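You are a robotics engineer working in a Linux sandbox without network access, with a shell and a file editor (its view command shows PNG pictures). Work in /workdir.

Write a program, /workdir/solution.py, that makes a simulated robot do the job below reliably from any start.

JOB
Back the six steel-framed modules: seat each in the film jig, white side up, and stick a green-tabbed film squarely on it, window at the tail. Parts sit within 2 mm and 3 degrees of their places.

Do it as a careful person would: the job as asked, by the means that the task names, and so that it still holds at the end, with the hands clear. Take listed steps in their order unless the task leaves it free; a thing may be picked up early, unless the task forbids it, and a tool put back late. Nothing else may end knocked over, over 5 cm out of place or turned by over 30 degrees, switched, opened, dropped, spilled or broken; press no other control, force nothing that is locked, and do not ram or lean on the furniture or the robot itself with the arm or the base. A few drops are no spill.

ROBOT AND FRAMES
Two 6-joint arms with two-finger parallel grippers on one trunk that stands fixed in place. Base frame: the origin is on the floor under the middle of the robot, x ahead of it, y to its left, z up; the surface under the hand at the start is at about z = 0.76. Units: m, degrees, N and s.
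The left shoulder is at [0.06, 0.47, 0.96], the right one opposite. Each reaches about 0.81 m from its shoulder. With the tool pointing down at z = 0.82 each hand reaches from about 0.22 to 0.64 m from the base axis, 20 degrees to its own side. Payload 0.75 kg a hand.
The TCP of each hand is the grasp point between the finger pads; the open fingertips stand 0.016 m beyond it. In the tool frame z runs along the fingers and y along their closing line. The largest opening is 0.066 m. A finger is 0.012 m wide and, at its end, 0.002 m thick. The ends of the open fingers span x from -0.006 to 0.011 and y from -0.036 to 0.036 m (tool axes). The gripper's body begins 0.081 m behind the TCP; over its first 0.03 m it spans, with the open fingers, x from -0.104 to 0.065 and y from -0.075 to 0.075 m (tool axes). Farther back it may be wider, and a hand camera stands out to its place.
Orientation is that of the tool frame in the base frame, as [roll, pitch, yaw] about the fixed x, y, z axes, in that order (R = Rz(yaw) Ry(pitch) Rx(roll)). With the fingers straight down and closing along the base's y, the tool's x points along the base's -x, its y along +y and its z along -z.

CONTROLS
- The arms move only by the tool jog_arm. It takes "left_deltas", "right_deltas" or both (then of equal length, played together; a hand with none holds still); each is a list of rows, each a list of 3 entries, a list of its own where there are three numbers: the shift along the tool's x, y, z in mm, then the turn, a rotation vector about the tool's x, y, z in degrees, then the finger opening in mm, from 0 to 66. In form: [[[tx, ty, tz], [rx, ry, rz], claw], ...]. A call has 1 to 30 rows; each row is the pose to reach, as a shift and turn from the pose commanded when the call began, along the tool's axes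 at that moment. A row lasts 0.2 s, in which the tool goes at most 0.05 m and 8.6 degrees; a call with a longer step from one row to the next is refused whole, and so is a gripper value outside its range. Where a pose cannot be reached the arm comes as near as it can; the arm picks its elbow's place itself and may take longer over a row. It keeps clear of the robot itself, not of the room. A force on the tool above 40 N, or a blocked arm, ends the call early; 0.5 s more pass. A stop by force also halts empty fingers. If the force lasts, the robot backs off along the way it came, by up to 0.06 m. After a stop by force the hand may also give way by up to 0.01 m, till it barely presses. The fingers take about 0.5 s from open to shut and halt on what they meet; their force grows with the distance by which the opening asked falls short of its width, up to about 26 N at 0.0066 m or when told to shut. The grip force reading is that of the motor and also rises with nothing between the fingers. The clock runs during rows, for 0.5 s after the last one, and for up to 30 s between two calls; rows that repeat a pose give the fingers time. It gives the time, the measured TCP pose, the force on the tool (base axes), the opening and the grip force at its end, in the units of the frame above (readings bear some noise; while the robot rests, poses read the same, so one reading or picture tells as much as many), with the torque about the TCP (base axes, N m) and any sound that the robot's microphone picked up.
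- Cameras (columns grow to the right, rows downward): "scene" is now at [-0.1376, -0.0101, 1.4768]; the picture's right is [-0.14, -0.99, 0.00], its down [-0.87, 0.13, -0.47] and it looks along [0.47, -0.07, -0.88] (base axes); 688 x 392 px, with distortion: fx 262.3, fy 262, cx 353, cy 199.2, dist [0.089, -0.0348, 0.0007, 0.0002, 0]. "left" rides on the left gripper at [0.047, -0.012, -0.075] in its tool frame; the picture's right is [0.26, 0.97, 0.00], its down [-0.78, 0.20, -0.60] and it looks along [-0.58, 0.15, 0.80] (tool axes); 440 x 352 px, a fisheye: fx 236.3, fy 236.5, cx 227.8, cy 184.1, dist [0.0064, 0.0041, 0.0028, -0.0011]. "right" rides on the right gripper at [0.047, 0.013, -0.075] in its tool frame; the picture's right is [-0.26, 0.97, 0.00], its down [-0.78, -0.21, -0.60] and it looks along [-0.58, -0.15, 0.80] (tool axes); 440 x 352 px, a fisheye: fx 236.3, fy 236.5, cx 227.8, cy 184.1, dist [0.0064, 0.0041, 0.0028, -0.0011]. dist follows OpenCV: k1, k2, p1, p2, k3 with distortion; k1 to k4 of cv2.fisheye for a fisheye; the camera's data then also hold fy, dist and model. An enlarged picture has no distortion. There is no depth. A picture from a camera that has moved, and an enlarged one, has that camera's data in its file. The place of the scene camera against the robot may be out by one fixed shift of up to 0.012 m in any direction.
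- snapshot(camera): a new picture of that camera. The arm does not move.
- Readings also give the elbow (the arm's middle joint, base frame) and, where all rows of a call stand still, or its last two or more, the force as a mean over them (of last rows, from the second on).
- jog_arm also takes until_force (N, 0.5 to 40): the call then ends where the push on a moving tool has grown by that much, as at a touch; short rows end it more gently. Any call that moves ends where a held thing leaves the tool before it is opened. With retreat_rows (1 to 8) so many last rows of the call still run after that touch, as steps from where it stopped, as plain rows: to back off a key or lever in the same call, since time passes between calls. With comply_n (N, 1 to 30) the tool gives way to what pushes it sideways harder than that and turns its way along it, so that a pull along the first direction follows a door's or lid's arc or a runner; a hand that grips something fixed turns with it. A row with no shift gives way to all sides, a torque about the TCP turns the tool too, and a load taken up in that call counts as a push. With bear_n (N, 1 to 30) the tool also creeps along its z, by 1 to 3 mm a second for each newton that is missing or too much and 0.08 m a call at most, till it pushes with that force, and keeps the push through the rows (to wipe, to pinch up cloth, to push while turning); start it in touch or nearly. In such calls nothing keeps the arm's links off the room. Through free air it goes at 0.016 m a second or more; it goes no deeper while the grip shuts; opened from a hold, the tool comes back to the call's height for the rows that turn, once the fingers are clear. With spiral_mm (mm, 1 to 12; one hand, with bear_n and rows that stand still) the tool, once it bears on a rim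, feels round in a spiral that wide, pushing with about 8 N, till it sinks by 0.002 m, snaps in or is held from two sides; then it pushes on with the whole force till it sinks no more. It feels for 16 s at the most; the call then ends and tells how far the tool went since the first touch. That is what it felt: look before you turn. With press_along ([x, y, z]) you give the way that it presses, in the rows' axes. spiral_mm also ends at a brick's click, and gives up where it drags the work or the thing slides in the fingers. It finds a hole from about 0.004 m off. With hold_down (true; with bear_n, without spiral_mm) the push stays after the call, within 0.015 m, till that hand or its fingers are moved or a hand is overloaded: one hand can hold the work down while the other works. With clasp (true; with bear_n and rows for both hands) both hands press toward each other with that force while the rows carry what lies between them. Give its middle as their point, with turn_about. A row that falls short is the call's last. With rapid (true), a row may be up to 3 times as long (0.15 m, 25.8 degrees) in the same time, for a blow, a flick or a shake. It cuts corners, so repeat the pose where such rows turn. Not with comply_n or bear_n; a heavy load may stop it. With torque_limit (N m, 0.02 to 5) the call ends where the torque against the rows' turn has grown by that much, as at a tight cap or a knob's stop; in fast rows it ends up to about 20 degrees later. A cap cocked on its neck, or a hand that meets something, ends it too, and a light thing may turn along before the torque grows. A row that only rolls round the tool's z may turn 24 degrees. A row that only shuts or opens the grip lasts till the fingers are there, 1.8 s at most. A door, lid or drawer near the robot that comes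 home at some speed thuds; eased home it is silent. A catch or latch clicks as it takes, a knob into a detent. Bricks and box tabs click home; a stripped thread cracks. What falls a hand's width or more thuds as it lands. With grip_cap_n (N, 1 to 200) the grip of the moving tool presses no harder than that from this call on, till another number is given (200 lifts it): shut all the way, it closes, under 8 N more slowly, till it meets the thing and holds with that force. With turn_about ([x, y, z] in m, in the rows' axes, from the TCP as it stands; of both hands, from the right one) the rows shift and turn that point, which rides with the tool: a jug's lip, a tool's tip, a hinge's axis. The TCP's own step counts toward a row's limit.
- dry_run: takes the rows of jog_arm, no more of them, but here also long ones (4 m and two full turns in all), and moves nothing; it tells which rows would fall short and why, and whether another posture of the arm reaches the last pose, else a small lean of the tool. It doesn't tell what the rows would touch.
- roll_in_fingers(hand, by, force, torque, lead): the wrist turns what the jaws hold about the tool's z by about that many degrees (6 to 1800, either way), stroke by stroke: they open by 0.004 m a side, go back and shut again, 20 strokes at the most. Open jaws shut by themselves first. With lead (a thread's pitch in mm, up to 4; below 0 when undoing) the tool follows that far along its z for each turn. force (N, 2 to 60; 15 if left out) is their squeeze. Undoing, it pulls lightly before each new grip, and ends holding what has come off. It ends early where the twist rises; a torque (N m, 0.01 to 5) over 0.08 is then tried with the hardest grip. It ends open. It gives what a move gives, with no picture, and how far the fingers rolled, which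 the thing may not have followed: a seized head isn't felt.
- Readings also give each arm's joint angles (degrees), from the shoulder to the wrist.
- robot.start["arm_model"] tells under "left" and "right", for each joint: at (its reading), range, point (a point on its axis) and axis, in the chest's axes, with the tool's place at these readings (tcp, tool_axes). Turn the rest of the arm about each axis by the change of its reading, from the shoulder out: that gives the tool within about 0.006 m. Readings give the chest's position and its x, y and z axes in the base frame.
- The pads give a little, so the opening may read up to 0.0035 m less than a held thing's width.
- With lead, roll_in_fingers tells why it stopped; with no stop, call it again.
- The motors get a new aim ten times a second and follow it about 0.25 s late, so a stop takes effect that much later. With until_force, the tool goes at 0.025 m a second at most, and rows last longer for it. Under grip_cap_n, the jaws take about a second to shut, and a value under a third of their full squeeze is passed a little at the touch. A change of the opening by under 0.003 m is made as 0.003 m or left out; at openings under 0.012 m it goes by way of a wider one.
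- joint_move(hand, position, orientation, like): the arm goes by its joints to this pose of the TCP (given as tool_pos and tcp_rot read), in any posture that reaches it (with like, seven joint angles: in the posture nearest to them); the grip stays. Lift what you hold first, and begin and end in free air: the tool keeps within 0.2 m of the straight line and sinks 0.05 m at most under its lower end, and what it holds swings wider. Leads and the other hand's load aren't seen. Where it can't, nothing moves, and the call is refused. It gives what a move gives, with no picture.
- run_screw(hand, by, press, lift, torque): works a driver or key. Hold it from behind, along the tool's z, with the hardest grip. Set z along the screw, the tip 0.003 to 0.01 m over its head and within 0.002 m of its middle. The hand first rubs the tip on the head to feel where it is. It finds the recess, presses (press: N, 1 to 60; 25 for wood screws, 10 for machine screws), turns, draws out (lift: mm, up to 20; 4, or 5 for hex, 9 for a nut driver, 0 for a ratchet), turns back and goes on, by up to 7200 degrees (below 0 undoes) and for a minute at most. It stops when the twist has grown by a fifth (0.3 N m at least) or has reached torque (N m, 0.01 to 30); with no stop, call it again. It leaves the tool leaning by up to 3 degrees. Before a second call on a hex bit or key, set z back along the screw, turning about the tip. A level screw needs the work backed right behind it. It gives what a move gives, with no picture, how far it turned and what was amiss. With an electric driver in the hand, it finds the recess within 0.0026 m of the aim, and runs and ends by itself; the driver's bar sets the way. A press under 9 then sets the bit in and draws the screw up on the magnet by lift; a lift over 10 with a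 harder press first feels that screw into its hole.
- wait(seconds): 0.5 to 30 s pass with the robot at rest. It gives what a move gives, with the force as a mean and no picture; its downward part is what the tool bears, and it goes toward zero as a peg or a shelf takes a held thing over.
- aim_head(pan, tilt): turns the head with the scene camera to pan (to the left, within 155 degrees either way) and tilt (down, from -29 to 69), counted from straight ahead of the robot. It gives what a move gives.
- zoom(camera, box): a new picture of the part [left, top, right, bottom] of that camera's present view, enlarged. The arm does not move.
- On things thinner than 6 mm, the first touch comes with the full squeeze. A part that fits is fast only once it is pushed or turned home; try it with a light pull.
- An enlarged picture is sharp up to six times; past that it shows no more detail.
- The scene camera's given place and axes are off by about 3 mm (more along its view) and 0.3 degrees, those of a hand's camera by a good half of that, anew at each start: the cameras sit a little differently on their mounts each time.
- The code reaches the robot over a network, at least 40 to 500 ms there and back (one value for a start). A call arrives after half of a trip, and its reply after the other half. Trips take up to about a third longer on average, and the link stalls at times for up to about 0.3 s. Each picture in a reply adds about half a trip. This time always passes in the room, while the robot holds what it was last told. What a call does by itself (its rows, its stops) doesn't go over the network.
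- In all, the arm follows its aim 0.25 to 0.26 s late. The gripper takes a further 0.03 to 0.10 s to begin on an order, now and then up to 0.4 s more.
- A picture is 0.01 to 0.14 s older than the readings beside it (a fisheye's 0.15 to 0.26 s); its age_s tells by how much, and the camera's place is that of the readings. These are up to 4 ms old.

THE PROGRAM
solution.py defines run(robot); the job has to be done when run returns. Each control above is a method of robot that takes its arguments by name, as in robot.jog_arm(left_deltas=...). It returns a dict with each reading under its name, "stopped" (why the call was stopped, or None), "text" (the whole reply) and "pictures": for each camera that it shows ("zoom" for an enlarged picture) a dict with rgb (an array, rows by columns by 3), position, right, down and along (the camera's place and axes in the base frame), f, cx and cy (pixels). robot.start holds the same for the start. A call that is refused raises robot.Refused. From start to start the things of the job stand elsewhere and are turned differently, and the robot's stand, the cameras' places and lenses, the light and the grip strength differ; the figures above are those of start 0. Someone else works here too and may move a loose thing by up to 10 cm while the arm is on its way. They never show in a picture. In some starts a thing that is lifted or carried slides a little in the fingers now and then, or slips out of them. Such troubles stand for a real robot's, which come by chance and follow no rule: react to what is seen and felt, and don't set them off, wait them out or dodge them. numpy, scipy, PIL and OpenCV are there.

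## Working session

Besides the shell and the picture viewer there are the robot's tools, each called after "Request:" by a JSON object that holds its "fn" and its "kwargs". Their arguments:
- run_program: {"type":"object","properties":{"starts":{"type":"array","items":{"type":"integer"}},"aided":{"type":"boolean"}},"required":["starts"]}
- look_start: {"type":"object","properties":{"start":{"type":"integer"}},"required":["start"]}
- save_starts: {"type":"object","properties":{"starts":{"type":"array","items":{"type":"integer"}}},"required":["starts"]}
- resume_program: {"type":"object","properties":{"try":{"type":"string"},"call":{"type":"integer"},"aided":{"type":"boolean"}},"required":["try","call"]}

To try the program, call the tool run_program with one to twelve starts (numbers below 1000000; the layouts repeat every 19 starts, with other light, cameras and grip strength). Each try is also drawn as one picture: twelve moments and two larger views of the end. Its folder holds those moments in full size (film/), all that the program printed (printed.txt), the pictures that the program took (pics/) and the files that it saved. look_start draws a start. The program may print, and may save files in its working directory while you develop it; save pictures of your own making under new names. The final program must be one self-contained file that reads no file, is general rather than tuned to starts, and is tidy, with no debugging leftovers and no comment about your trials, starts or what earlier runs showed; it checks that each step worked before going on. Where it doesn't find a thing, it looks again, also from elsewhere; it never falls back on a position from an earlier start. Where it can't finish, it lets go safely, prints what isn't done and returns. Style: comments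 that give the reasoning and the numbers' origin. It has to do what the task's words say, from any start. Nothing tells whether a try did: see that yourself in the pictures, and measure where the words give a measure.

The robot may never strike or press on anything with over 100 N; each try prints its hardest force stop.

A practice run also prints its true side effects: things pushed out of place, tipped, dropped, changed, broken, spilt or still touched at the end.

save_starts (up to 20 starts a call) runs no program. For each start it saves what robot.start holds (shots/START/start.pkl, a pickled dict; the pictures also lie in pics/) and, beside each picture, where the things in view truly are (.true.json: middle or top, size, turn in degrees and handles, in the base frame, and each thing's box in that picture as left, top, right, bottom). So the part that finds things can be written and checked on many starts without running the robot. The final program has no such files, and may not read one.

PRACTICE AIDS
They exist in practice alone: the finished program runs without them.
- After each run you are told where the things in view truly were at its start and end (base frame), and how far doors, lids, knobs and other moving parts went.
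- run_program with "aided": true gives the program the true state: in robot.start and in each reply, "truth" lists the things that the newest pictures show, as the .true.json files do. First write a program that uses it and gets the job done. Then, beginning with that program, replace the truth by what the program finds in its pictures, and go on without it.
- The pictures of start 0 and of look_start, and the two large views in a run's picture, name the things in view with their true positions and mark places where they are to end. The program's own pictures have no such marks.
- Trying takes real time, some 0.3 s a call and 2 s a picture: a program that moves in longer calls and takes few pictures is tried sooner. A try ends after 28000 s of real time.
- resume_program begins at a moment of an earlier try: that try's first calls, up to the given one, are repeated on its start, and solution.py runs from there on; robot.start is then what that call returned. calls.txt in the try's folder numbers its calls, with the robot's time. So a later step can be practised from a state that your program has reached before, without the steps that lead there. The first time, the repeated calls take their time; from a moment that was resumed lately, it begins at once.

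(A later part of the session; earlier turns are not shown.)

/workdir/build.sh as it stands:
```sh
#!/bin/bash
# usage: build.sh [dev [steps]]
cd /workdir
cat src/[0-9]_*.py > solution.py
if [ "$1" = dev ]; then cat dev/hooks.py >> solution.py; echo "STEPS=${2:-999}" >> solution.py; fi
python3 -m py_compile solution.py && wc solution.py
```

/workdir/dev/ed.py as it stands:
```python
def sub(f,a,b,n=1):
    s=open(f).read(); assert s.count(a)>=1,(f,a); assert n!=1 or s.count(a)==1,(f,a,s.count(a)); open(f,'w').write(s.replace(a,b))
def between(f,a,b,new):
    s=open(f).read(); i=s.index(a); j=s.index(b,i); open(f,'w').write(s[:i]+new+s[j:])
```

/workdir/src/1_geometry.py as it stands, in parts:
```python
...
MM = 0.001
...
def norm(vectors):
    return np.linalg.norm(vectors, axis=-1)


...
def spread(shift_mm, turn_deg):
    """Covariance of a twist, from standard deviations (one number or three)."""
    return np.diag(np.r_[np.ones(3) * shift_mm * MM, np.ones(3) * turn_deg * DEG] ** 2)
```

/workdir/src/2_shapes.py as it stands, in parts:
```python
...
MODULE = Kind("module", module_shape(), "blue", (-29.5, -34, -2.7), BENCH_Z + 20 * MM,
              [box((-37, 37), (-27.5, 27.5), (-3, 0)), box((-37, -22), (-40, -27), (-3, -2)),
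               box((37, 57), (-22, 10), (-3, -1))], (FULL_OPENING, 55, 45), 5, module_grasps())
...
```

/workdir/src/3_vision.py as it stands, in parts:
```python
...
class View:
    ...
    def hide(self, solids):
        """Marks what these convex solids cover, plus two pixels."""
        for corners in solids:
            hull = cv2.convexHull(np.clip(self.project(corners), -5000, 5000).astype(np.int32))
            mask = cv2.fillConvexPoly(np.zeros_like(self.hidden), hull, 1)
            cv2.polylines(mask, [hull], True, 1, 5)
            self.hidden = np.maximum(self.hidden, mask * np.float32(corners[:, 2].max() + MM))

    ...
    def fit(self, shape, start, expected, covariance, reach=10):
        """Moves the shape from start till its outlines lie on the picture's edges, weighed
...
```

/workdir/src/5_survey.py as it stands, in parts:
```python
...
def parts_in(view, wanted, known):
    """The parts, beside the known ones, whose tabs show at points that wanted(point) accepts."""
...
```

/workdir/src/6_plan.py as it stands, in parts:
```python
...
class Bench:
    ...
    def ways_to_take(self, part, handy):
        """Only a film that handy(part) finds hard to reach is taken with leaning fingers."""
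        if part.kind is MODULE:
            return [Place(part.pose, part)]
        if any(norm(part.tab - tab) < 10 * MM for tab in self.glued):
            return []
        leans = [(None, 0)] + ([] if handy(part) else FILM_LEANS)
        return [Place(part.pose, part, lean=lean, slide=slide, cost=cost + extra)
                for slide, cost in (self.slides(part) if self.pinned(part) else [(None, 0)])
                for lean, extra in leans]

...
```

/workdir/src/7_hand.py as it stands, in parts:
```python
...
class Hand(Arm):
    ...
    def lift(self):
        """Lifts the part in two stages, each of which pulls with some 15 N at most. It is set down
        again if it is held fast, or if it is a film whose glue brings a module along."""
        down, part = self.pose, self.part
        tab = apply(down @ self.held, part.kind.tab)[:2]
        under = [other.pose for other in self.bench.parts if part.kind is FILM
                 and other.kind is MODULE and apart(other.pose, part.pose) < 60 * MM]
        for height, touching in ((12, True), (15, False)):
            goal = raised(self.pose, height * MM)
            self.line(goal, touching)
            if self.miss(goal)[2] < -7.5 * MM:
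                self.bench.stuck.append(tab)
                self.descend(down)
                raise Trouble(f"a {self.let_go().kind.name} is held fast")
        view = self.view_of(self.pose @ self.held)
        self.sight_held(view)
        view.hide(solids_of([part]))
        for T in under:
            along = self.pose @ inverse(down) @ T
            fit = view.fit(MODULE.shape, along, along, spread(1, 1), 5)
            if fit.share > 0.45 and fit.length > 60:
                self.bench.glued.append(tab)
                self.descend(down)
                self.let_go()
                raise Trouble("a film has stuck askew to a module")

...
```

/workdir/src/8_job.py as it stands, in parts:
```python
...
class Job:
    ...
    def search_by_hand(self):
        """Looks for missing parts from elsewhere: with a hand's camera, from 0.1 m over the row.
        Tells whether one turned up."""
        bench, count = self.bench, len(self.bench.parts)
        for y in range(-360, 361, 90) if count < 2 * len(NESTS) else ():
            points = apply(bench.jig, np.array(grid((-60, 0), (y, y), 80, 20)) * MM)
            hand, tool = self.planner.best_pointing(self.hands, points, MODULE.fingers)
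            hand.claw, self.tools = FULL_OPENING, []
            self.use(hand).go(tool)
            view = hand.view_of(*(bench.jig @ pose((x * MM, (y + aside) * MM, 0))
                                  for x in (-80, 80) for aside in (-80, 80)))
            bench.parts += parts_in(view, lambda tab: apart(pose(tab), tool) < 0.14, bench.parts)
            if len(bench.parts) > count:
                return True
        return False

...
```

View /workdir/v/a.png

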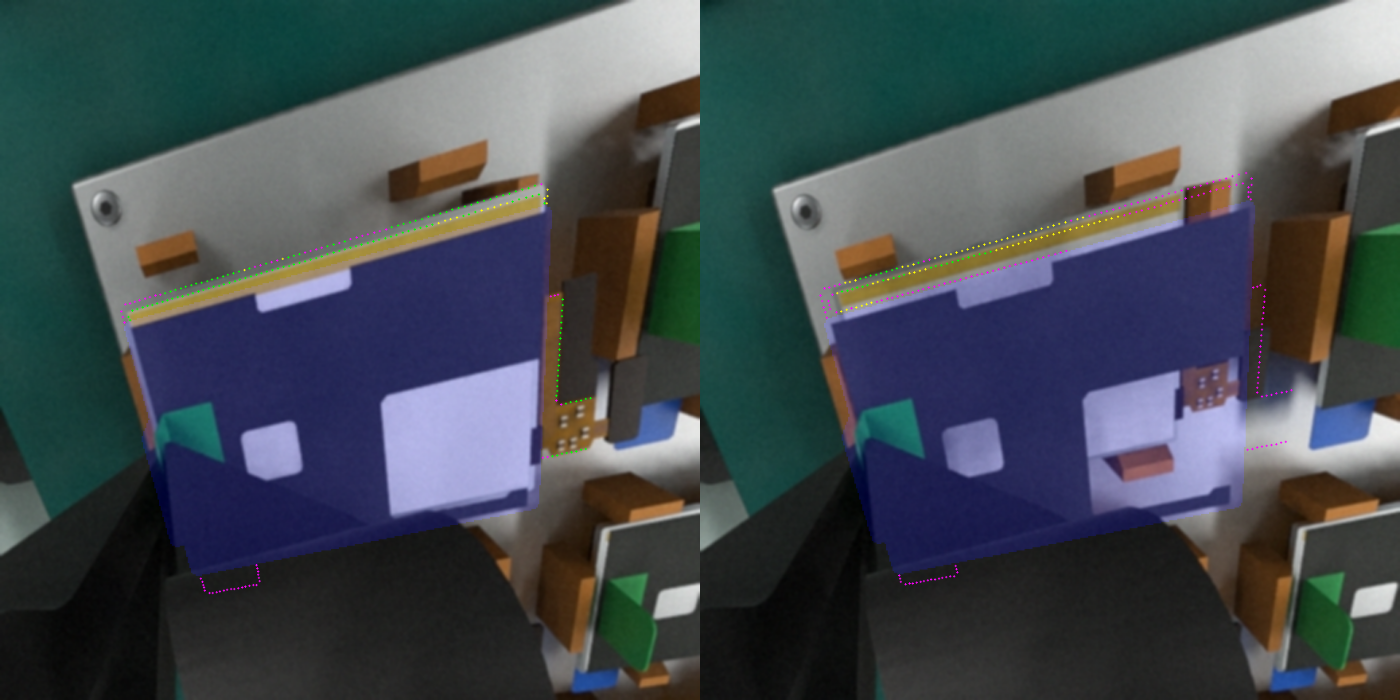

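```bash
cd /workdir && python3 - <<'P'
import sys; sys.path.insert(0,'dev')
from ed import *
f='src/7_hand.py'
sub(f,'''            fit = view.fit(MODULE.shape, along, along, spread(1, 1), 5)
            if fit.share > 0.45 and fit.length > 60:
''','''            if view.fit(MODULE.shape, along, along, spread(1, 1), 5).share > 0.5:
''')
f='src/6_plan.py'
sub(f,'''        if any(norm(part.tab - tab) < 10 * MM for tab in self.glued):
            return []
''','''        # Glue that holds by an edge may give at another pull; after three the film is left.
        if sum(norm(part.tab - tab) < 10 * MM for tab in self.glued) >= 3:
            return []
''')
f='src/8_job.py'
sub(f,'''            bench.parts += parts_in(view''','''            view.hide(bench.bars)
            bench.parts += parts_in(view''')
P
./build.sh dev
```

```text
  2098  12643 104897 solution.py
```

Request:
{"fn": "run_program", "kwargs": {"starts": [66,67,68,69,70,71,72,73,74,75]}}

```text
start 66: the program ran to its end; ended at 912 s after 774 calls; force stops 0; side effects: none; picture: runs/042_start66/film.png
truly, at the start (base frame, m): steel-framed module middle [0.4, 0.326, 0.779], turned -5.0 degrees; green-tabbed film middle [0.408, -0.205, 0.784], turned -172.0 degrees; steel-framed module middle [0.397, 0.242, 0.779], turned -4.0 degrees; green-tabbed film middle [0.367, -0.306, 0.783], turned 171.0 degrees; steel-framed module middle [0.394, 0.159, 0.779], turned 0.0 degrees; green-tabbed film middle [0.366, -0.401, 0.783], turned -154.0 degrees; steel-framed module middle [0.506, 0.335, 0.779], turned 179.0 degrees; green-tabbed film middle [0.512, -0.259, 0.784], turned 0.0 degrees; steel-framed module middle [0.504, 0.252, 0.779], turned 175.0 degrees; green-tabbed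 film middle [0.512, -0.322, 0.784], turned 0.0 degrees; steel-framed module middle [0.501, 0.168, 0.779], turned 177.0 degrees; green-tabbed film middle [0.521, -0.421, 0.784], turned 94.0 degrees; module holder middle [0.45, 0.247, 0.768], turned -92.0 degrees; tweezer leaf middle [0.632, -0.028, 0.767], turned to 5.0 degrees (shut 5.0, open 0.0); plastic tweezers middle [0.632, -0.022, 0.762], turned 90.0 degrees; gel pick-up stick middle [0.632, 0.105, 0.822], turned 90.0 degrees
truly, at the end (base frame, m): steel-framed module middle [0.418, 0.032, 0.784], turned 0.0 degrees; green-tabbed film middle [0.408, -0.05, 0.795], turned 0.0 degrees; steel-framed module middle [0.418, -0.144, 0.784], turned 0.0 degrees; green-tabbed film middle [0.407, 0.038, 0.795], turned 0.0 degrees; steel-framed module middle [0.418, -0.056, 0.784], turned 0.0 degrees; green-tabbed film middle [0.408, -0.138, 0.795], turned 0.0 degrees; steel-framed module middle [0.524, 0.032, 0.784], turned 0.0 degrees; green-tabbed film middle [0.513, -0.05, 0.795], turned 0.0 degrees; steel-framed module middle [0.524, -0.144, 0.784], turned 0.0 degrees; green-tabbed film middle [0.514, 0.038, 0.795], turned 1.0 degrees; steel-framed module middle [0.524, -0.056, 0.784], turned 0.0 degrees; green-tabbed film middle [0.514, -0.138, 0.795], turned 0.0 degrees; spent liner middle [0.5, 0.541, 0.761], its own corners [[0.576, 0.424, 0.762], [0.592, 0.645, 0.763], [0.424, 0.658, 0.76], [0.408, 0.436, 0.765]], 100% lying open; spent liner middle [0.509, 0.529, 0.761], its own corners [[0.508, 0.39, 0.763], [0.644, 0.565, 0.762], [0.51, 0.667, 0.77], [0.375, 0.492, 0.76]], 100% lying open; spent liner middle [0.525, 0.515, 0.76], its own corners [[0.563, 0.381, 0.76], [0.643, 0.589, 0.761], [0.486, 0.649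, 0.761], [0.407, 0.442, 0.76]], 100% lying open; module holder middle [0.45, 0.247, 0.768], turned -92.0 degrees
truly, parts that move: tweezer leaf turns from 5 (shut) to 0 (open) degrees: 5 at the start, 5 to 5 on the way, 5 at the end
the module in nest 4 does not seem to be seated; looking again
the module in nest 6 does not seem to be seated; looking again
All six modules are seated and backed.

start 67: the program ran to its end; ended at 1204 s after 822 calls; force stops 0; side effects: none; picture: runs/042_start67/film.png
truly, at the start (base frame, m): steel-framed module middle [0.402, 0.363, 0.779], turned -1.0 degrees; green-tabbed film middle [0.376, -0.182, 0.783], turned -84.0 degrees; steel-framed module middle [0.405, 0.279, 0.779], turned 0.0 degrees; green-tabbed film middle [0.424, -0.272, 0.784], turned 0.0 degrees; steel-framed module middle [0.409, 0.196, 0.779], turned 5.0 degrees; green-tabbed film middle [0.366, -0.356, 0.783], turned 171.0 degrees; steel-framed module middle [0.508, 0.379, 0.779], turned -177.0 degrees; green-tabbed film middle [0.506, -0.17, 0.784], turned 161.0 degrees; steel-framed module middle [0.511, 0.296, 0.779], turned 179.0 degrees; green-tabbed film middle [0.54, -0.255, 0.784], turned -3.0 degrees; steel-framed module middle [0.514, 0.212, 0.779], turned -178.0 degrees; green-tabbed film middle [0.477, -0.389, 0.78], turned -45.0 degrees; module holder middle [0.458, 0.287, 0.768], turned -88.0 degrees; gel pick-up stick middle [0.632, 0.155, 0.822], turned 90.0 degrees; fresh backing film middle [0.611, 0.235, 0.761], turned 88.0 degrees; picker stand middle [0.632, 0.155, 0.777], turned 90.0 degrees
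truly, at the end (base frame, m): steel-framed module middle [0.418, 0.082, 0.784], turned 0.0 degrees; green-tabbed film middle [0.407, 0.001, 0.795], turned 0.0 degrees; steel-framed module middle [0.418, -0.006, 0.784], turned 0.0 degrees; green-tabbed film middle [0.515, 0.088, 0.795], turned 1.0 degrees; steel-framed module middle [0.524, -0.006, 0.784], turned 0.0 degrees; green-tabbed film middle [0.408, 0.087, 0.795], turned 0.0 degrees; steel-framed module middle [0.524, -0.094, 0.784], turned 0.0 degrees; green-tabbed film middle [0.408, -0.088, 0.795], turned 0.0 degrees; steel-framed module middle [0.418, -0.094, 0.784], turned 0.0 degrees; green-tabbed film middle [0.513, 0.0, 0.795], turned 0.0 degrees; steel-framed module middle [0.524, 0.082, 0.784], turned 1.0 degrees; green-tabbed film middle [0.514, -0.088, 0.795], turned 0.0 degrees; module holder middle [0.458, 0.287, 0.768], turned -88.0 degrees; spent liner middle [0.5, 0.591, 0.761], its own corners [[0.576, 0.474, 0.762], [0.592, 0.695, 0.763], [0.424, 0.708, 0.76], [0.408, 0.486, 0.765]], 100% lying open; spent liner middle [0.509, 0.579, 0.761], its own corners [[0.508, 0.44, 0.763], [0.644, 0.615, 0.762], [0.51, 0.717, 0.77], [0.375, 0.542, 0.76]], 100% lying open; spent liner middle [0.525, 0.565, 0.76], its own corners [[0.563, 0.431, 0.76], [0.643, 0.639, 0.761], [0.486, 0.699, 0.761], [0.407, 0.492, 0.76]], 100% lying open
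truly, parts that move: tweezer leaf turns from 5 (shut) to 0 (open) degrees: 5 at the start, 5 to 5 on the way, 5 at the end
the film is not in the fingers as it should be; looking again
All six modules are seated and backed.

start 68: the program ran to its end; ended at 800 s after 746 calls; force stops 0; side effects: none; picture: runs/042_start68/film.png
truly, at the start (base frame, m): steel-framed module middle [0.414, 0.469, 0.779], turned -3.0 degrees; green-tabbed film middle [0.424, -0.109, 0.784], turned 0.0 degrees; steel-framed module middle [0.415, 0.386, 0.779], turned -2.0 degrees; green-tabbed film middle [0.424, -0.172, 0.784], turned 0.0 degrees; steel-framed module middle [0.415, 0.302, 0.779], turned 2.0 degrees; green-tabbed film middle [0.394, -0.285, 0.784], turned 107.0 degrees; steel-framed module middle [0.521, 0.482, 0.779], turned -179.0 degrees; green-tabbed film middle [0.512, -0.109, 0.784], turned 0.0 degrees; steel-framed module middle [0.521, 0.399, 0.779], turned 177.0 degrees; green-tabbed film middle [0.512, -0.172, 0.784], turned 0.0 degrees; steel-framed module middle [0.521, 0.314, 0.779], turned 179.0 degrees; green-tabbed film middle [0.526, -0.253, 0.784], turned -28.0 degrees; module holder middle [0.468, 0.392, 0.768], turned -90.0 degrees; gel pick-up stick middle [0.632, 0.255, 0.822], turned 90.0 degrees; fresh backing film middle [0.611, 0.335, 0.761], turned 88.0 degrees; picker stand middle [0.632, 0.255, 0.777], turned 90.0 degrees
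truly, at the end (base frame, m): steel-framed module middle [0.418, 0.182, 0.784], turned 0.0 degrees; green-tabbed film middle [0.515, 0.188, 0.795], turned 0.0 degrees; steel-framed module middle [0.418, 0.094, 0.784], turned 0.0 degrees; green-tabbed film middle [0.407, 0.188, 0.795], turned 0.0 degrees; steel-framed module middle [0.524, 0.006, 0.784], turned 0.0 degrees; green-tabbed film middle [0.407, 0.099, 0.795], turned 0.0 degrees; steel-framed module middle [0.418, 0.006, 0.784], turned 0.0 degrees; green-tabbed film middle [0.513, 0.012, 0.795], turned 0.0 degrees; steel-framed module middle [0.524, 0.182, 0.784], turned 0.0 degrees; green-tabbed film middle [0.514, 0.1, 0.795], turned 0.0 degrees; steel-framed module middle [0.524, 0.094, 0.784], turned 0.0 degrees; green-tabbed film middle [0.408, 0.012, 0.795], turned 0.0 degrees; module holder middle [0.468, 0.392, 0.768], turned -90.0 degrees; fresh backing film middle [0.614, 0.407, 0.761], turned 88.0 degrees; spent liner middle [0.509, 0.679, 0.761], its own corners [[0.508, 0.54, 0.763], [0.644, 0.715, 0.762], [0.51, 0.817, 0.77], [0.375, 0.642, 0.76]], 100% lying open; fresh backing film middle [0.616, 0.479, 0.761], turned 88.0 degrees
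truly, parts that move: tweezer leaf turns from 5 (shut) to 0 (open) degrees: 5 at the start, 5 to 5 on the way, 5 at the end
All six modules are seated and backed.

start 69: the program ran to its end; ended at 1399 s after 932 calls; force stops 0; side effects: none; picture: runs/042_start69/film.png
truly, at the start (base frame, m): steel-framed module middle [0.49, 0.387, 0.779], turned -4.0 degrees; green-tabbed film middle [0.481, -0.174, 0.783], turned 116.0 degrees; steel-framed module middle [0.49, 0.303, 0.779], turned -3.0 degrees; green-tabbed film middle [0.524, -0.272, 0.784], turned 0.0 degrees; steel-framed module middle [0.489, 0.22, 0.779], turned 2.0 degrees; green-tabbed film middle [0.476, -0.368, 0.784], turned 103.0 degrees; steel-framed module middle [0.597, 0.398, 0.779], turned -180.0 degrees; green-tabbed film middle [0.612, -0.209, 0.784], turned 0.0 degrees; steel-framed module middle [0.596, 0.315, 0.779], turned 176.0 degrees; green-tabbed film middle [0.612, -0.272, 0.784], turned 0.0 degrees; steel-framed module middle [0.595, 0.231, 0.779], turned 179.0 degrees; green-tabbed film middle [0.604, -0.404, 0.777], turned 165.0 degrees; module holder middle [0.543, 0.309, 0.768], turned -90.0 degrees; gel pick-up stick middle [0.732, 0.155, 0.822], turned 90.0 degrees; fresh backing film middle [0.711, 0.235, 0.761], turned 88.0 degrees; picker stand middle [0.732, 0.155, 0.777], turned 90.0 degrees
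truly, at the end (base frame, m): steel-framed module middle [0.518, 0.082, 0.784], turned 0.0 degrees; green-tabbed film middle [0.614, 0.088, 0.795], turned 0.0 degrees; steel-framed module middle [0.624, -0.006, 0.784], turned 0.0 degrees; green-tabbed film middle [0.508, 0.088, 0.795], turned 0.0 degrees; steel-framed module middle [0.624, 0.082, 0.784], turned 0.0 degrees; green-tabbed film middle [0.508, 0.0, 0.795], turned 0.0 degrees; steel-framed module middle [0.624, -0.094, 0.784], turned 0.0 degrees; green-tabbed film middle [0.614, -0.089, 0.795], turned 0.0 degrees; steel-framed module middle [0.518, -0.006, 0.784], turned 0.0 degrees; green-tabbed film middle [0.613, 0.001, 0.795], turned 0.0 degrees; steel-framed module middle [0.518, -0.094, 0.784], turned 0.0 degrees; green-tabbed film middle [0.507, -0.088, 0.795], turned 0.0 degrees; module holder middle [0.543, 0.309, 0.768], turned -90.0 degrees; spent liner middle [0.6, 0.591, 0.761], its own corners [[0.676, 0.474, 0.762], [0.692, 0.695, 0.763], [0.524, 0.707, 0.76], [0.508, 0.486, 0.765]], 100% lying open; spent liner middle [0.609, 0.579, 0.761], its own corners [[0.608, 0.439, 0.763], [0.744, 0.615, 0.762], [0.611, 0.717, 0.77], [0.475, 0.542, 0.76]], 100% lying open; spent liner middle [0.625, 0.565, 0.76], its own corners [[0.664, 0.431, 0.76], [0.743, 0.638, 0.761], [0.586, 0.699, 0.761], [0.507, 0.491, 0.76]], 100% lying open
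truly, parts that move: tweezer leaf turns from 5 (shut) to 0 (open) degrees: 5 at the start, 5 to 5 on the way, 5 at the end
the module in nest 2 does not seem to be seated; looking again
All six modules are seated and backed.

start 70: the program ran to its end; ended at 921 s after 744 calls; force stops 0; side effects: none; picture: runs/042_start70/film.png
truly, at the start (base frame, m): steel-framed module middle [0.414, 0.481, 0.779], turned -4.0 degrees; green-tabbed film middle [0.368, -0.072, 0.783], turned 2.0 degrees; steel-framed module middle [0.412, 0.397, 0.779], turned -3.0 degrees; green-tabbed film middle [0.424, -0.172, 0.784], turned 0.0 degrees; steel-framed module middle [0.412, 0.314, 0.779], turned 2.0 degrees; green-tabbed film middle [0.391, -0.258, 0.784], turned 26.0 degrees; steel-framed module middle [0.52, 0.492, 0.779], turned 180.0 degrees; green-tabbed film middle [0.51, -0.099, 0.784], turned 173.0 degrees; steel-framed module middle [0.519, 0.408, 0.779], turned 176.0 degrees; green-tabbed film middle [0.512, -0.172, 0.784], turned 0.0 degrees; steel-framed module middle [0.518, 0.324, 0.779], turned 179.0 degrees; green-tabbed film middle [0.538, -0.27, 0.784], turned -101.0 degrees; module holder middle [0.466, 0.402, 0.768], turned -91.0 degrees; gel pick-up stick middle [0.632, 0.255, 0.822], turned 90.0 degrees; tweezer leaf middle [0.632, 0.122, 0.767], turned to 5.0 degrees (shut 5.0, open 0.0); plastic tweezers middle [0.632, 0.128, 0.762], turned 90.0 degrees
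truly, at the end (base frame, m): steel-framed module middle [0.418, 0.182, 0.784], turned 0.0 degrees; green-tabbed film middle [0.408, 0.188, 0.795], turned 0.0 degrees; steel-framed module middle [0.418, 0.094, 0.784], turned 0.0 degrees; green-tabbed film middle [0.407, 0.013, 0.795], turned 0.0 degrees; steel-framed module middle [0.524, 0.006, 0.784], turned 0.0 degrees; green-tabbed film middle [0.514, 0.099, 0.795], turned 1.0 degrees; steel-framed module middle [0.418, 0.006, 0.784], turned 0.0 degrees; green-tabbed film middle [0.514, 0.188, 0.795], turned 0.0 degrees; steel-framed module middle [0.524, 0.182, 0.784], turned 0.0 degrees; green-tabbed film middle [0.407, 0.101, 0.795], turned 0.0 degrees; steel-framed module middle [0.524, 0.094, 0.784], turned 0.0 degrees; green-tabbed film middle [0.514, 0.012, 0.795], turned 0.0 degrees; module holder middle [0.466, 0.402, 0.768], turned -91.0 degrees; spent liner middle [0.509, 0.679, 0.761], its own corners [[0.508, 0.539, 0.763], [0.644, 0.715, 0.762], [0.511, 0.817, 0.77], [0.375, 0.642, 0.76]], 100% lying open; spent liner middle [0.525, 0.665, 0.76], its own corners [[0.564, 0.531, 0.76], [0.643, 0.738, 0.761], [0.486, 0.799, 0.761], [0.407, 0.591, 0.76]], 100% lying open; spent liner middle [0.5, 0.691, 0.761], its own corners [[0.576, 0.574, 0.762], [0.592, 0.795, 0.763], [0.424, 0.807, 0.76], [0.408, 0.586, 0.765]], 100% lying open
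truly, parts that move: tweezer leaf turns from 5 (shut) to 0 (open) degrees: 5 at the start, 5 to 5 on the way, 5 at the end
the module in nest 4 does not seem to be seated; looking again
All six modules are seated and backed.

start 71: the program ran to its end; ended at 813 s after 727 calls; force stops 0; side effects: none; picture: runs/042_start71/film.png
truly, at the start (base frame, m): steel-framed module middle [0.293, 0.357, 0.779], turned -3.0 degrees; green-tabbed film middle [0.28, -0.184, 0.784], turned 120.0 degrees; steel-framed module middle [0.293, 0.274, 0.779], turned -2.0 degrees; green-tabbed film middle [0.324, -0.272, 0.784], turned 0.0 degrees; steel-framed module middle [0.293, 0.19, 0.779], turned 2.0 degrees; green-tabbed film middle [0.282, -0.371, 0.784], turned 75.0 degrees; steel-framed module middle [0.399, 0.37, 0.779], turned -179.0 degrees; green-tabbed film middle [0.412, -0.209, 0.784], turned 0.0 degrees; steel-framed module middle [0.4, 0.287, 0.779], turned 177.0 degrees; green-tabbed film middle [0.412, -0.272, 0.784], turned 0.0 degrees; steel-framed module middle [0.399, 0.202, 0.779], turned 179.0 degrees; green-tabbed film middle [0.467, -0.384, 0.783], turned -29.0 degrees; tweezer leaf middle [0.532, 0.022, 0.767], turned to 5.0 degrees (shut 5.0, open 0.0); plastic tweezers middle [0.532, 0.028, 0.762], turned 90.0 degrees; module holder middle [0.346, 0.28, 0.768], turned -90.0 degrees; gel pick-up stick middle [0.532, 0.155, 0.822], turned 90.0 degrees
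truly, at the end (base frame, m): steel-framed module middle [0.318, 0.082, 0.784], turned 0.0 degrees; green-tabbed film middle [0.307, 0.0, 0.795], turned 0.0 degrees; steel-framed module middle [0.318, -0.006, 0.784], turned 0.0 degrees; green-tabbed film middle [0.308, -0.088, 0.795], turned 0.0 degrees; steel-framed module middle [0.318, -0.094, 0.784], turned 0.0 degrees; green-tabbed film middle [0.308, 0.088, 0.795], turned 0.0 degrees; steel-framed module middle [0.424, -0.006, 0.784], turned 0.0 degrees; green-tabbed film middle [0.413, 0.0, 0.795], turned 0.0 degrees; steel-framed module middle [0.424, -0.094, 0.784], turned 1.0 degrees; green-tabbed film middle [0.414, 0.088, 0.795], turned 0.0 degrees; steel-framed module middle [0.424, 0.082, 0.784], turned 0.0 degrees; green-tabbed film middle [0.415, -0.088, 0.795], turned 1.0 degrees; spent liner middle [0.409, 0.579, 0.761], its own corners [[0.408, 0.439, 0.763], [0.544, 0.615, 0.762], [0.411, 0.717, 0.77], [0.275, 0.542, 0.76]], 100% lying open; spent liner middle [0.425, 0.565, 0.76], its own corners [[0.464, 0.431, 0.76], [0.543, 0.638, 0.761], [0.386, 0.699, 0.761], [0.307, 0.491, 0.76]], 100% lying open; module holder middle [0.346, 0.28, 0.768], turned -90.0 degrees; spent liner middle [0.4, 0.591, 0.761], its own corners [[0.476, 0.474, 0.762], [0.492, 0.695, 0.763], [0.324, 0.707, 0.76], [0.308, 0.486, 0.765]], 100% lying open
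truly, parts that move: tweezer leaf turns from 5 (shut) to 0 (open) degrees: 5 at the start, 5 to 5 on the way, 5 at the end
the module in nest 3 does not seem to be seated; looking again
All six modules are seated and backed.

start 72: the program ran to its end; ended at 992 s after 792 calls; force stops 0; side effects: none; picture: runs/042_start72/film.png
truly, at the start (base frame, m): steel-framed module middle [0.401, 0.366, 0.779], turned -3.0 degrees; green-tabbed film middle [0.424, -0.209, 0.784], turned 0.0 degrees; steel-framed module middle [0.403, 0.283, 0.779], turned -1.0 degrees; green-tabbed film middle [0.424, -0.272, 0.784], turned 0.0 degrees; steel-framed module middle [0.404, 0.199, 0.779], turned 3.0 degrees; green-tabbed film middle [0.361, -0.417, 0.769], turned -70.0 degrees; steel-framed module middle [0.508, 0.38, 0.779], turned -179.0 degrees; green-tabbed film middle [0.512, -0.209, 0.784], turned 0.0 degrees; steel-framed module middle [0.509, 0.297, 0.779], turned 177.0 degrees; green-tabbed film middle [0.512, -0.272, 0.784], turned 0.0 degrees; steel-framed module middle [0.51, 0.213, 0.779], turned -180.0 degrees; green-tabbed film middle [0.565, -0.377, 0.783], turned 44.0 degrees; module holder middle [0.456, 0.29, 0.768], turned -89.0 degrees; gel pick-up stick middle [0.632, 0.155, 0.822], turned 90.0 degrees; fresh backing film middle [0.611, 0.235, 0.761], turned 88.0 degrees; fresh backing film middle [0.614, 0.307, 0.761], turned 88.0 degrees
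truly, at the end (base frame, m): steel-framed module middle [0.418, -0.006, 0.784], turned 0.0 degrees; green-tabbed film middle [0.407, 0.0, 0.795], turned 0.0 degrees; steel-framed module middle [0.524, 0.082, 0.784], turned 0.0 degrees; green-tabbed film middle [0.407, 0.089, 0.795], turned 0.0 degrees; steel-framed module middle [0.524, -0.006, 0.784], turned 0.0 degrees; green-tabbed film middle [0.407, -0.088, 0.795], turned 0.0 degrees; steel-framed module middle [0.524, -0.094, 0.784], turned 0.0 degrees; green-tabbed film middle [0.514, 0.088, 0.795], turned 0.0 degrees; steel-framed module middle [0.418, -0.094, 0.784], turned 0.0 degrees; green-tabbed film middle [0.514, 0.0, 0.795], turned -1.0 degrees; steel-framed module middle [0.418, 0.082, 0.784], turned 0.0 degrees; green-tabbed film middle [0.513, -0.087, 0.795], turned 0.0 degrees; module holder middle [0.456, 0.29, 0.768], turned -89.0 degrees; spent liner middle [0.5, 0.591, 0.761], its own corners [[0.576, 0.474, 0.762], [0.592, 0.695, 0.763], [0.424, 0.707, 0.76], [0.408, 0.486, 0.765]], 100% lying open; spent liner middle [0.509, 0.579, 0.761], its own corners [[0.508, 0.439, 0.763], [0.644, 0.615, 0.762], [0.511, 0.717, 0.77], [0.375, 0.542, 0.76]], 100% lying open; spent liner middle [0.525, 0.565, 0.76], its own corners [[0.564, 0.431, 0.76], [0.643, 0.638, 0.761], [0.486, 0.699, 0.761], [0.407, 0.491, 0.76]], 100% lying open
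truly, parts that move: tweezer leaf turns from 5 (shut) to 0 (open) degrees: 5 at the start, 5 to 5 on the way, 5 at the end
the module in nest 5 does not seem to be seated; looking again
All six modules are seated and backed.

start 73: the program ran to its end; ended at 1015 s after 891 calls; force stops 0; side effects: none; picture: runs/042_start73/film.png
truly, at the start (base frame, m): steel-framed module middle [0.408, 0.265, 0.779], turned -5.0 degrees; green-tabbed film middle [0.371, -0.269, 0.783], turned 57.0 degrees; steel-framed module middle [0.406, 0.181, 0.779], turned -4.0 degrees; green-tabbed film middle [0.424, -0.372, 0.784], turned 0.0 degrees; steel-framed module middle [0.404, 0.098, 0.779], turned 1.0 degrees; green-tabbed film middle [0.378, -0.457, 0.783], turned 149.0 degrees; steel-framed module middle [0.515, 0.275, 0.779], turned 179.0 degrees; green-tabbed film middle [0.539, -0.274, 0.784], turned -94.0 degrees; steel-framed module middle [0.513, 0.191, 0.779], turned 175.0 degrees; green-tabbed film middle [0.512, -0.372, 0.784], turned 0.0 degrees; steel-framed module middle [0.51, 0.107, 0.779], turned 178.0 degrees; green-tabbed film middle [0.529, -0.479, 0.784], turned 11.0 degrees; module holder middle [0.46, 0.186, 0.768], turned -92.0 degrees; gel pick-up stick middle [0.632, 0.055, 0.822], turned 90.0 degrees; fresh backing film middle [0.611, 0.135, 0.761], turned 88.0 degrees; picker stand middle [0.632, 0.055, 0.777], turned 90.0 degrees
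truly, at the end (base frame, m): steel-framed module middle [0.418, -0.194, 0.784], turned 0.0 degrees; green-tabbed film middle [0.408, -0.099, 0.795], turned 0.0 degrees; steel-framed module middle [0.524, -0.106, 0.784], turned 0.0 degrees; green-tabbed film middle [0.513, -0.012, 0.795], turned 0.0 degrees; steel-framed module middle [0.524, -0.018, 0.784], turned 1.0 degrees; green-tabbed film middle [0.408, -0.188, 0.795], turned 0.0 degrees; steel-framed module middle [0.524, -0.194, 0.784], turned 0.0 degrees; green-tabbed film middle [0.513, -0.1, 0.795], turned 0.0 degrees; steel-framed module middle [0.418, -0.106, 0.784], turned 0.0 degrees; green-tabbed film middle [0.515, -0.187, 0.795], turned 0.0 degrees; steel-framed module middle [0.419, -0.018, 0.784], turned 1.0 degrees; green-tabbed film middle [0.408, -0.012, 0.795], turned 1.0 degrees; spent liner middle [0.5, 0.491, 0.761], its own corners [[0.576, 0.374, 0.762], [0.592, 0.595, 0.763], [0.424, 0.608, 0.76], [0.408, 0.386, 0.765]], 100% lying open; spent liner middle [0.509, 0.479, 0.761], its own corners [[0.508, 0.34, 0.763], [0.644, 0.515, 0.762], [0.51, 0.617, 0.77], [0.375, 0.442, 0.76]], 100% lying open; spent liner middle [0.525, 0.465, 0.76], its own corners [[0.564, 0.331, 0.76], [0.643, 0.539, 0.761], [0.486, 0.599, 0.761], [0.407, 0.392, 0.76]], 100% lying open; module holder middle [0.46, 0.186, 0.768], turned -92.0 degrees
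truly, parts that move: tweezer leaf turns from 5 (shut) to 0 (open) degrees: 5 at the start, 5 to 5 on the way, 5 at the end
All six modules are seated and backed.

start 74: the program ran to its end; ended at 915 s after 683 calls; force stops 0; side effects: none; picture: runs/042_start74/film.png
truly, at the start (base frame, m): steel-framed module middle [0.356, 0.368, 0.779], turned -1.0 degrees; green-tabbed film middle [0.325, -0.179, 0.784], turned -107.0 degrees; steel-framed module middle [0.359, 0.285, 0.779], turned 0.0 degrees; green-tabbed film middle [0.374, -0.272, 0.784], turned 0.0 degrees; steel-framed module middle [0.363, 0.202, 0.779], turned 5.0 degrees; green-tabbed film middle [0.33, -0.378, 0.783], turned -42.0 degrees; steel-framed module middle [0.461, 0.385, 0.779], turned -177.0 degrees; green-tabbed film middle [0.432, -0.19, 0.784], turned -168.0 degrees; steel-framed module middle [0.465, 0.302, 0.779], turned 179.0 degrees; green-tabbed film middle [0.462, -0.272, 0.784], turned 0.0 degrees; steel-framed module middle [0.468, 0.218, 0.779], turned -178.0 degrees; green-tabbed film middle [0.487, -0.359, 0.784], turned -65.0 degrees; module holder middle [0.412, 0.293, 0.768], turned -88.0 degrees; gel pick-up stick middle [0.582, 0.155, 0.822], turned 90.0 degrees; fresh backing film middle [0.561, 0.235, 0.761], turned 88.0 degrees; picker stand middle [0.582, 0.155, 0.777], turned 90.0 degrees
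truly, at the end (base frame, m): steel-framed module middle [0.368, 0.082, 0.784], turned 0.0 degrees; green-tabbed film middle [0.357, 0.0, 0.795], turned 0.0 degrees; steel-framed module middle [0.368, -0.006, 0.784], turned 0.0 degrees; green-tabbed film middle [0.465, 0.088, 0.795], turned 0.0 degrees; steel-framed module middle [0.368, -0.094, 0.784], turned 0.0 degrees; green-tabbed film middle [0.358, -0.087, 0.795], turned 0.0 degrees; steel-framed module middle [0.474, -0.006, 0.784], turned 0.0 degrees; green-tabbed film middle [0.358, 0.088, 0.795], turned 0.0 degrees; steel-framed module middle [0.474, -0.094, 0.784], turned 0.0 degrees; green-tabbed film middle [0.464, 0.0, 0.795], turned 0.0 degrees; steel-framed module middle [0.474, 0.082, 0.784], turned 0.0 degrees; green-tabbed film middle [0.463, -0.088, 0.795], turned 0.0 degrees; module holder middle [0.412, 0.293, 0.768], turned -88.0 degrees; spent liner middle [0.459, 0.579, 0.761], its own corners [[0.458, 0.439, 0.763], [0.594, 0.615, 0.762], [0.461, 0.717, 0.77], [0.325, 0.542, 0.76]], 100% lying open; spent liner middle [0.45, 0.591, 0.761], its own corners [[0.526, 0.474, 0.762], [0.542, 0.695, 0.763], [0.374, 0.707, 0.76], [0.358, 0.486, 0.765]], 100% lying open; spent liner middle [0.475, 0.565, 0.76], its own corners [[0.514, 0.431, 0.76], [0.593, 0.638, 0.761], [0.436, 0.699, 0.761], [0.357, 0.491, 0.76]], 100% lying open
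truly, parts that move: tweezer leaf turns from 5 (shut) to 0 (open) degrees: 5 at the start, 5 to 5 on the way, 5 at the end
All six modules are seated and backed.

start 75: the program ran to its end; ended at 795 s after 665 calls; force stops 0; side effects: none; picture: runs/042_start75/film.png
truly, at the start (base frame, m): steel-framed module middle [0.352, 0.42, 0.779], turned -1.0 degrees; green-tabbed film middle [0.351, -0.108, 0.783], turned 102.0 degrees; steel-framed module middle [0.355, 0.336, 0.779], turned 0.0 degrees; green-tabbed film middle [0.374, -0.222, 0.784], turned 0.0 degrees; steel-framed module middle [0.358, 0.253, 0.779], turned 4.0 degrees; green-tabbed film middle [0.339, -0.33, 0.784], turned 4.0 degrees; steel-framed module middle [0.458, 0.436, 0.779], turned -178.0 degrees; green-tabbed film middle [0.462, -0.159, 0.784], turned 0.0 degrees; steel-framed module middle [0.461, 0.353, 0.779], turned 179.0 degrees; green-tabbed film middle [0.462, -0.222, 0.784], turned 0.0 degrees; steel-framed module middle [0.464, 0.268, 0.779], turned -179.0 degrees; green-tabbed film middle [0.487, -0.317, 0.784], turned 92.0 degrees; module holder middle [0.408, 0.344, 0.768], turned -88.0 degrees; gel pick-up stick middle [0.582, 0.205, 0.822], turned 90.0 degrees; fresh backing film middle [0.561, 0.285, 0.761], turned 88.0 degrees; picker stand middle [0.582, 0.205, 0.777], turned 90.0 degrees
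truly, at the end (base frame, m): steel-framed module middle [0.368, 0.132, 0.784], turned 0.0 degrees; green-tabbed film middle [0.358, 0.05, 0.795], turned 0.0 degrees; steel-framed module middle [0.368, 0.044, 0.784], turned 0.0 degrees; green-tabbed film middle [0.357, -0.037, 0.795], turned 0.0 degrees; steel-framed module middle [0.474, -0.044, 0.784], turned 0.0 degrees; green-tabbed film middle [0.358, 0.138, 0.795], turned 0.0 degrees; steel-framed module middle [0.368, -0.044, 0.784], turned 0.0 degrees; green-tabbed film middle [0.463, 0.137, 0.795], turned 0.0 degrees; steel-framed module middle [0.474, 0.044, 0.784], turned 0.0 degrees; green-tabbed film middle [0.463, 0.05, 0.795], turned 0.0 degrees; steel-framed module middle [0.474, 0.132, 0.784], turned 0.0 degrees; green-tabbed film middle [0.464, -0.039, 0.795], turned 0.0 degrees; module holder middle [0.408, 0.344, 0.768], turned -88.0 degrees; spent liner middle [0.459, 0.629, 0.761], its own corners [[0.458, 0.489, 0.763], [0.594, 0.665, 0.762], [0.461, 0.767, 0.77], [0.325, 0.592, 0.76]], 100% lying open; spent liner middle [0.475, 0.615, 0.76], its own corners [[0.514, 0.481, 0.76], [0.593, 0.688, 0.761], [0.436, 0.749, 0.761], [0.357, 0.541, 0.76]], 100% lying open; spent liner middle [0.45, 0.641, 0.761], its own corners [[0.526, 0.524, 0.762], [0.542, 0.745, 0.763], [0.374, 0.757, 0.76], [0.358, 0.536, 0.765]], 100% lying open
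truly, parts that move: tweezer leaf turns from 5 (shut) to 0 (open) degrees: 5 at the start, 5 to 5 on the way, 5 at the end
All six modules are seated and backed.
```

```bash
cd /workdir && ls && wc -l src/* && cat build.sh && ls runs 2>/dev/null | tail -20
```

```text
__pycache__
build.sh
dev
old
pics
runs
shots
solution.py
src
start0
v
   96 src/1_geometry.py
  321 src/2_shapes.py
  207 src/3_vision.py
  333 src/4_arm.py
  151 src/5_survey.py
  380 src/6_plan.py
  311 src/7_hand.py
  158 src/8_job.py
 1957 total
#!/bin/bash
# usage: build.sh [dev [steps]]
cd /workdir
cat src/[0-9]_*.py > solution.py
if [ "$1" = dev ]; then cat dev/hooks.py >> solution.py; echo "STEPS=${2:-999}" >> solution.py; fi
python3 -m py_compile solution.py && wc solution.py
036_start59
037_start57
037_start59
037_start62
037_start63
037_start64
037_start65
039_start57
040_start57
041_start57
042_start66
042_start67
042_start68
042_start69
042_start70
042_start71
042_start72
042_start73
042_start74
042_start75
```

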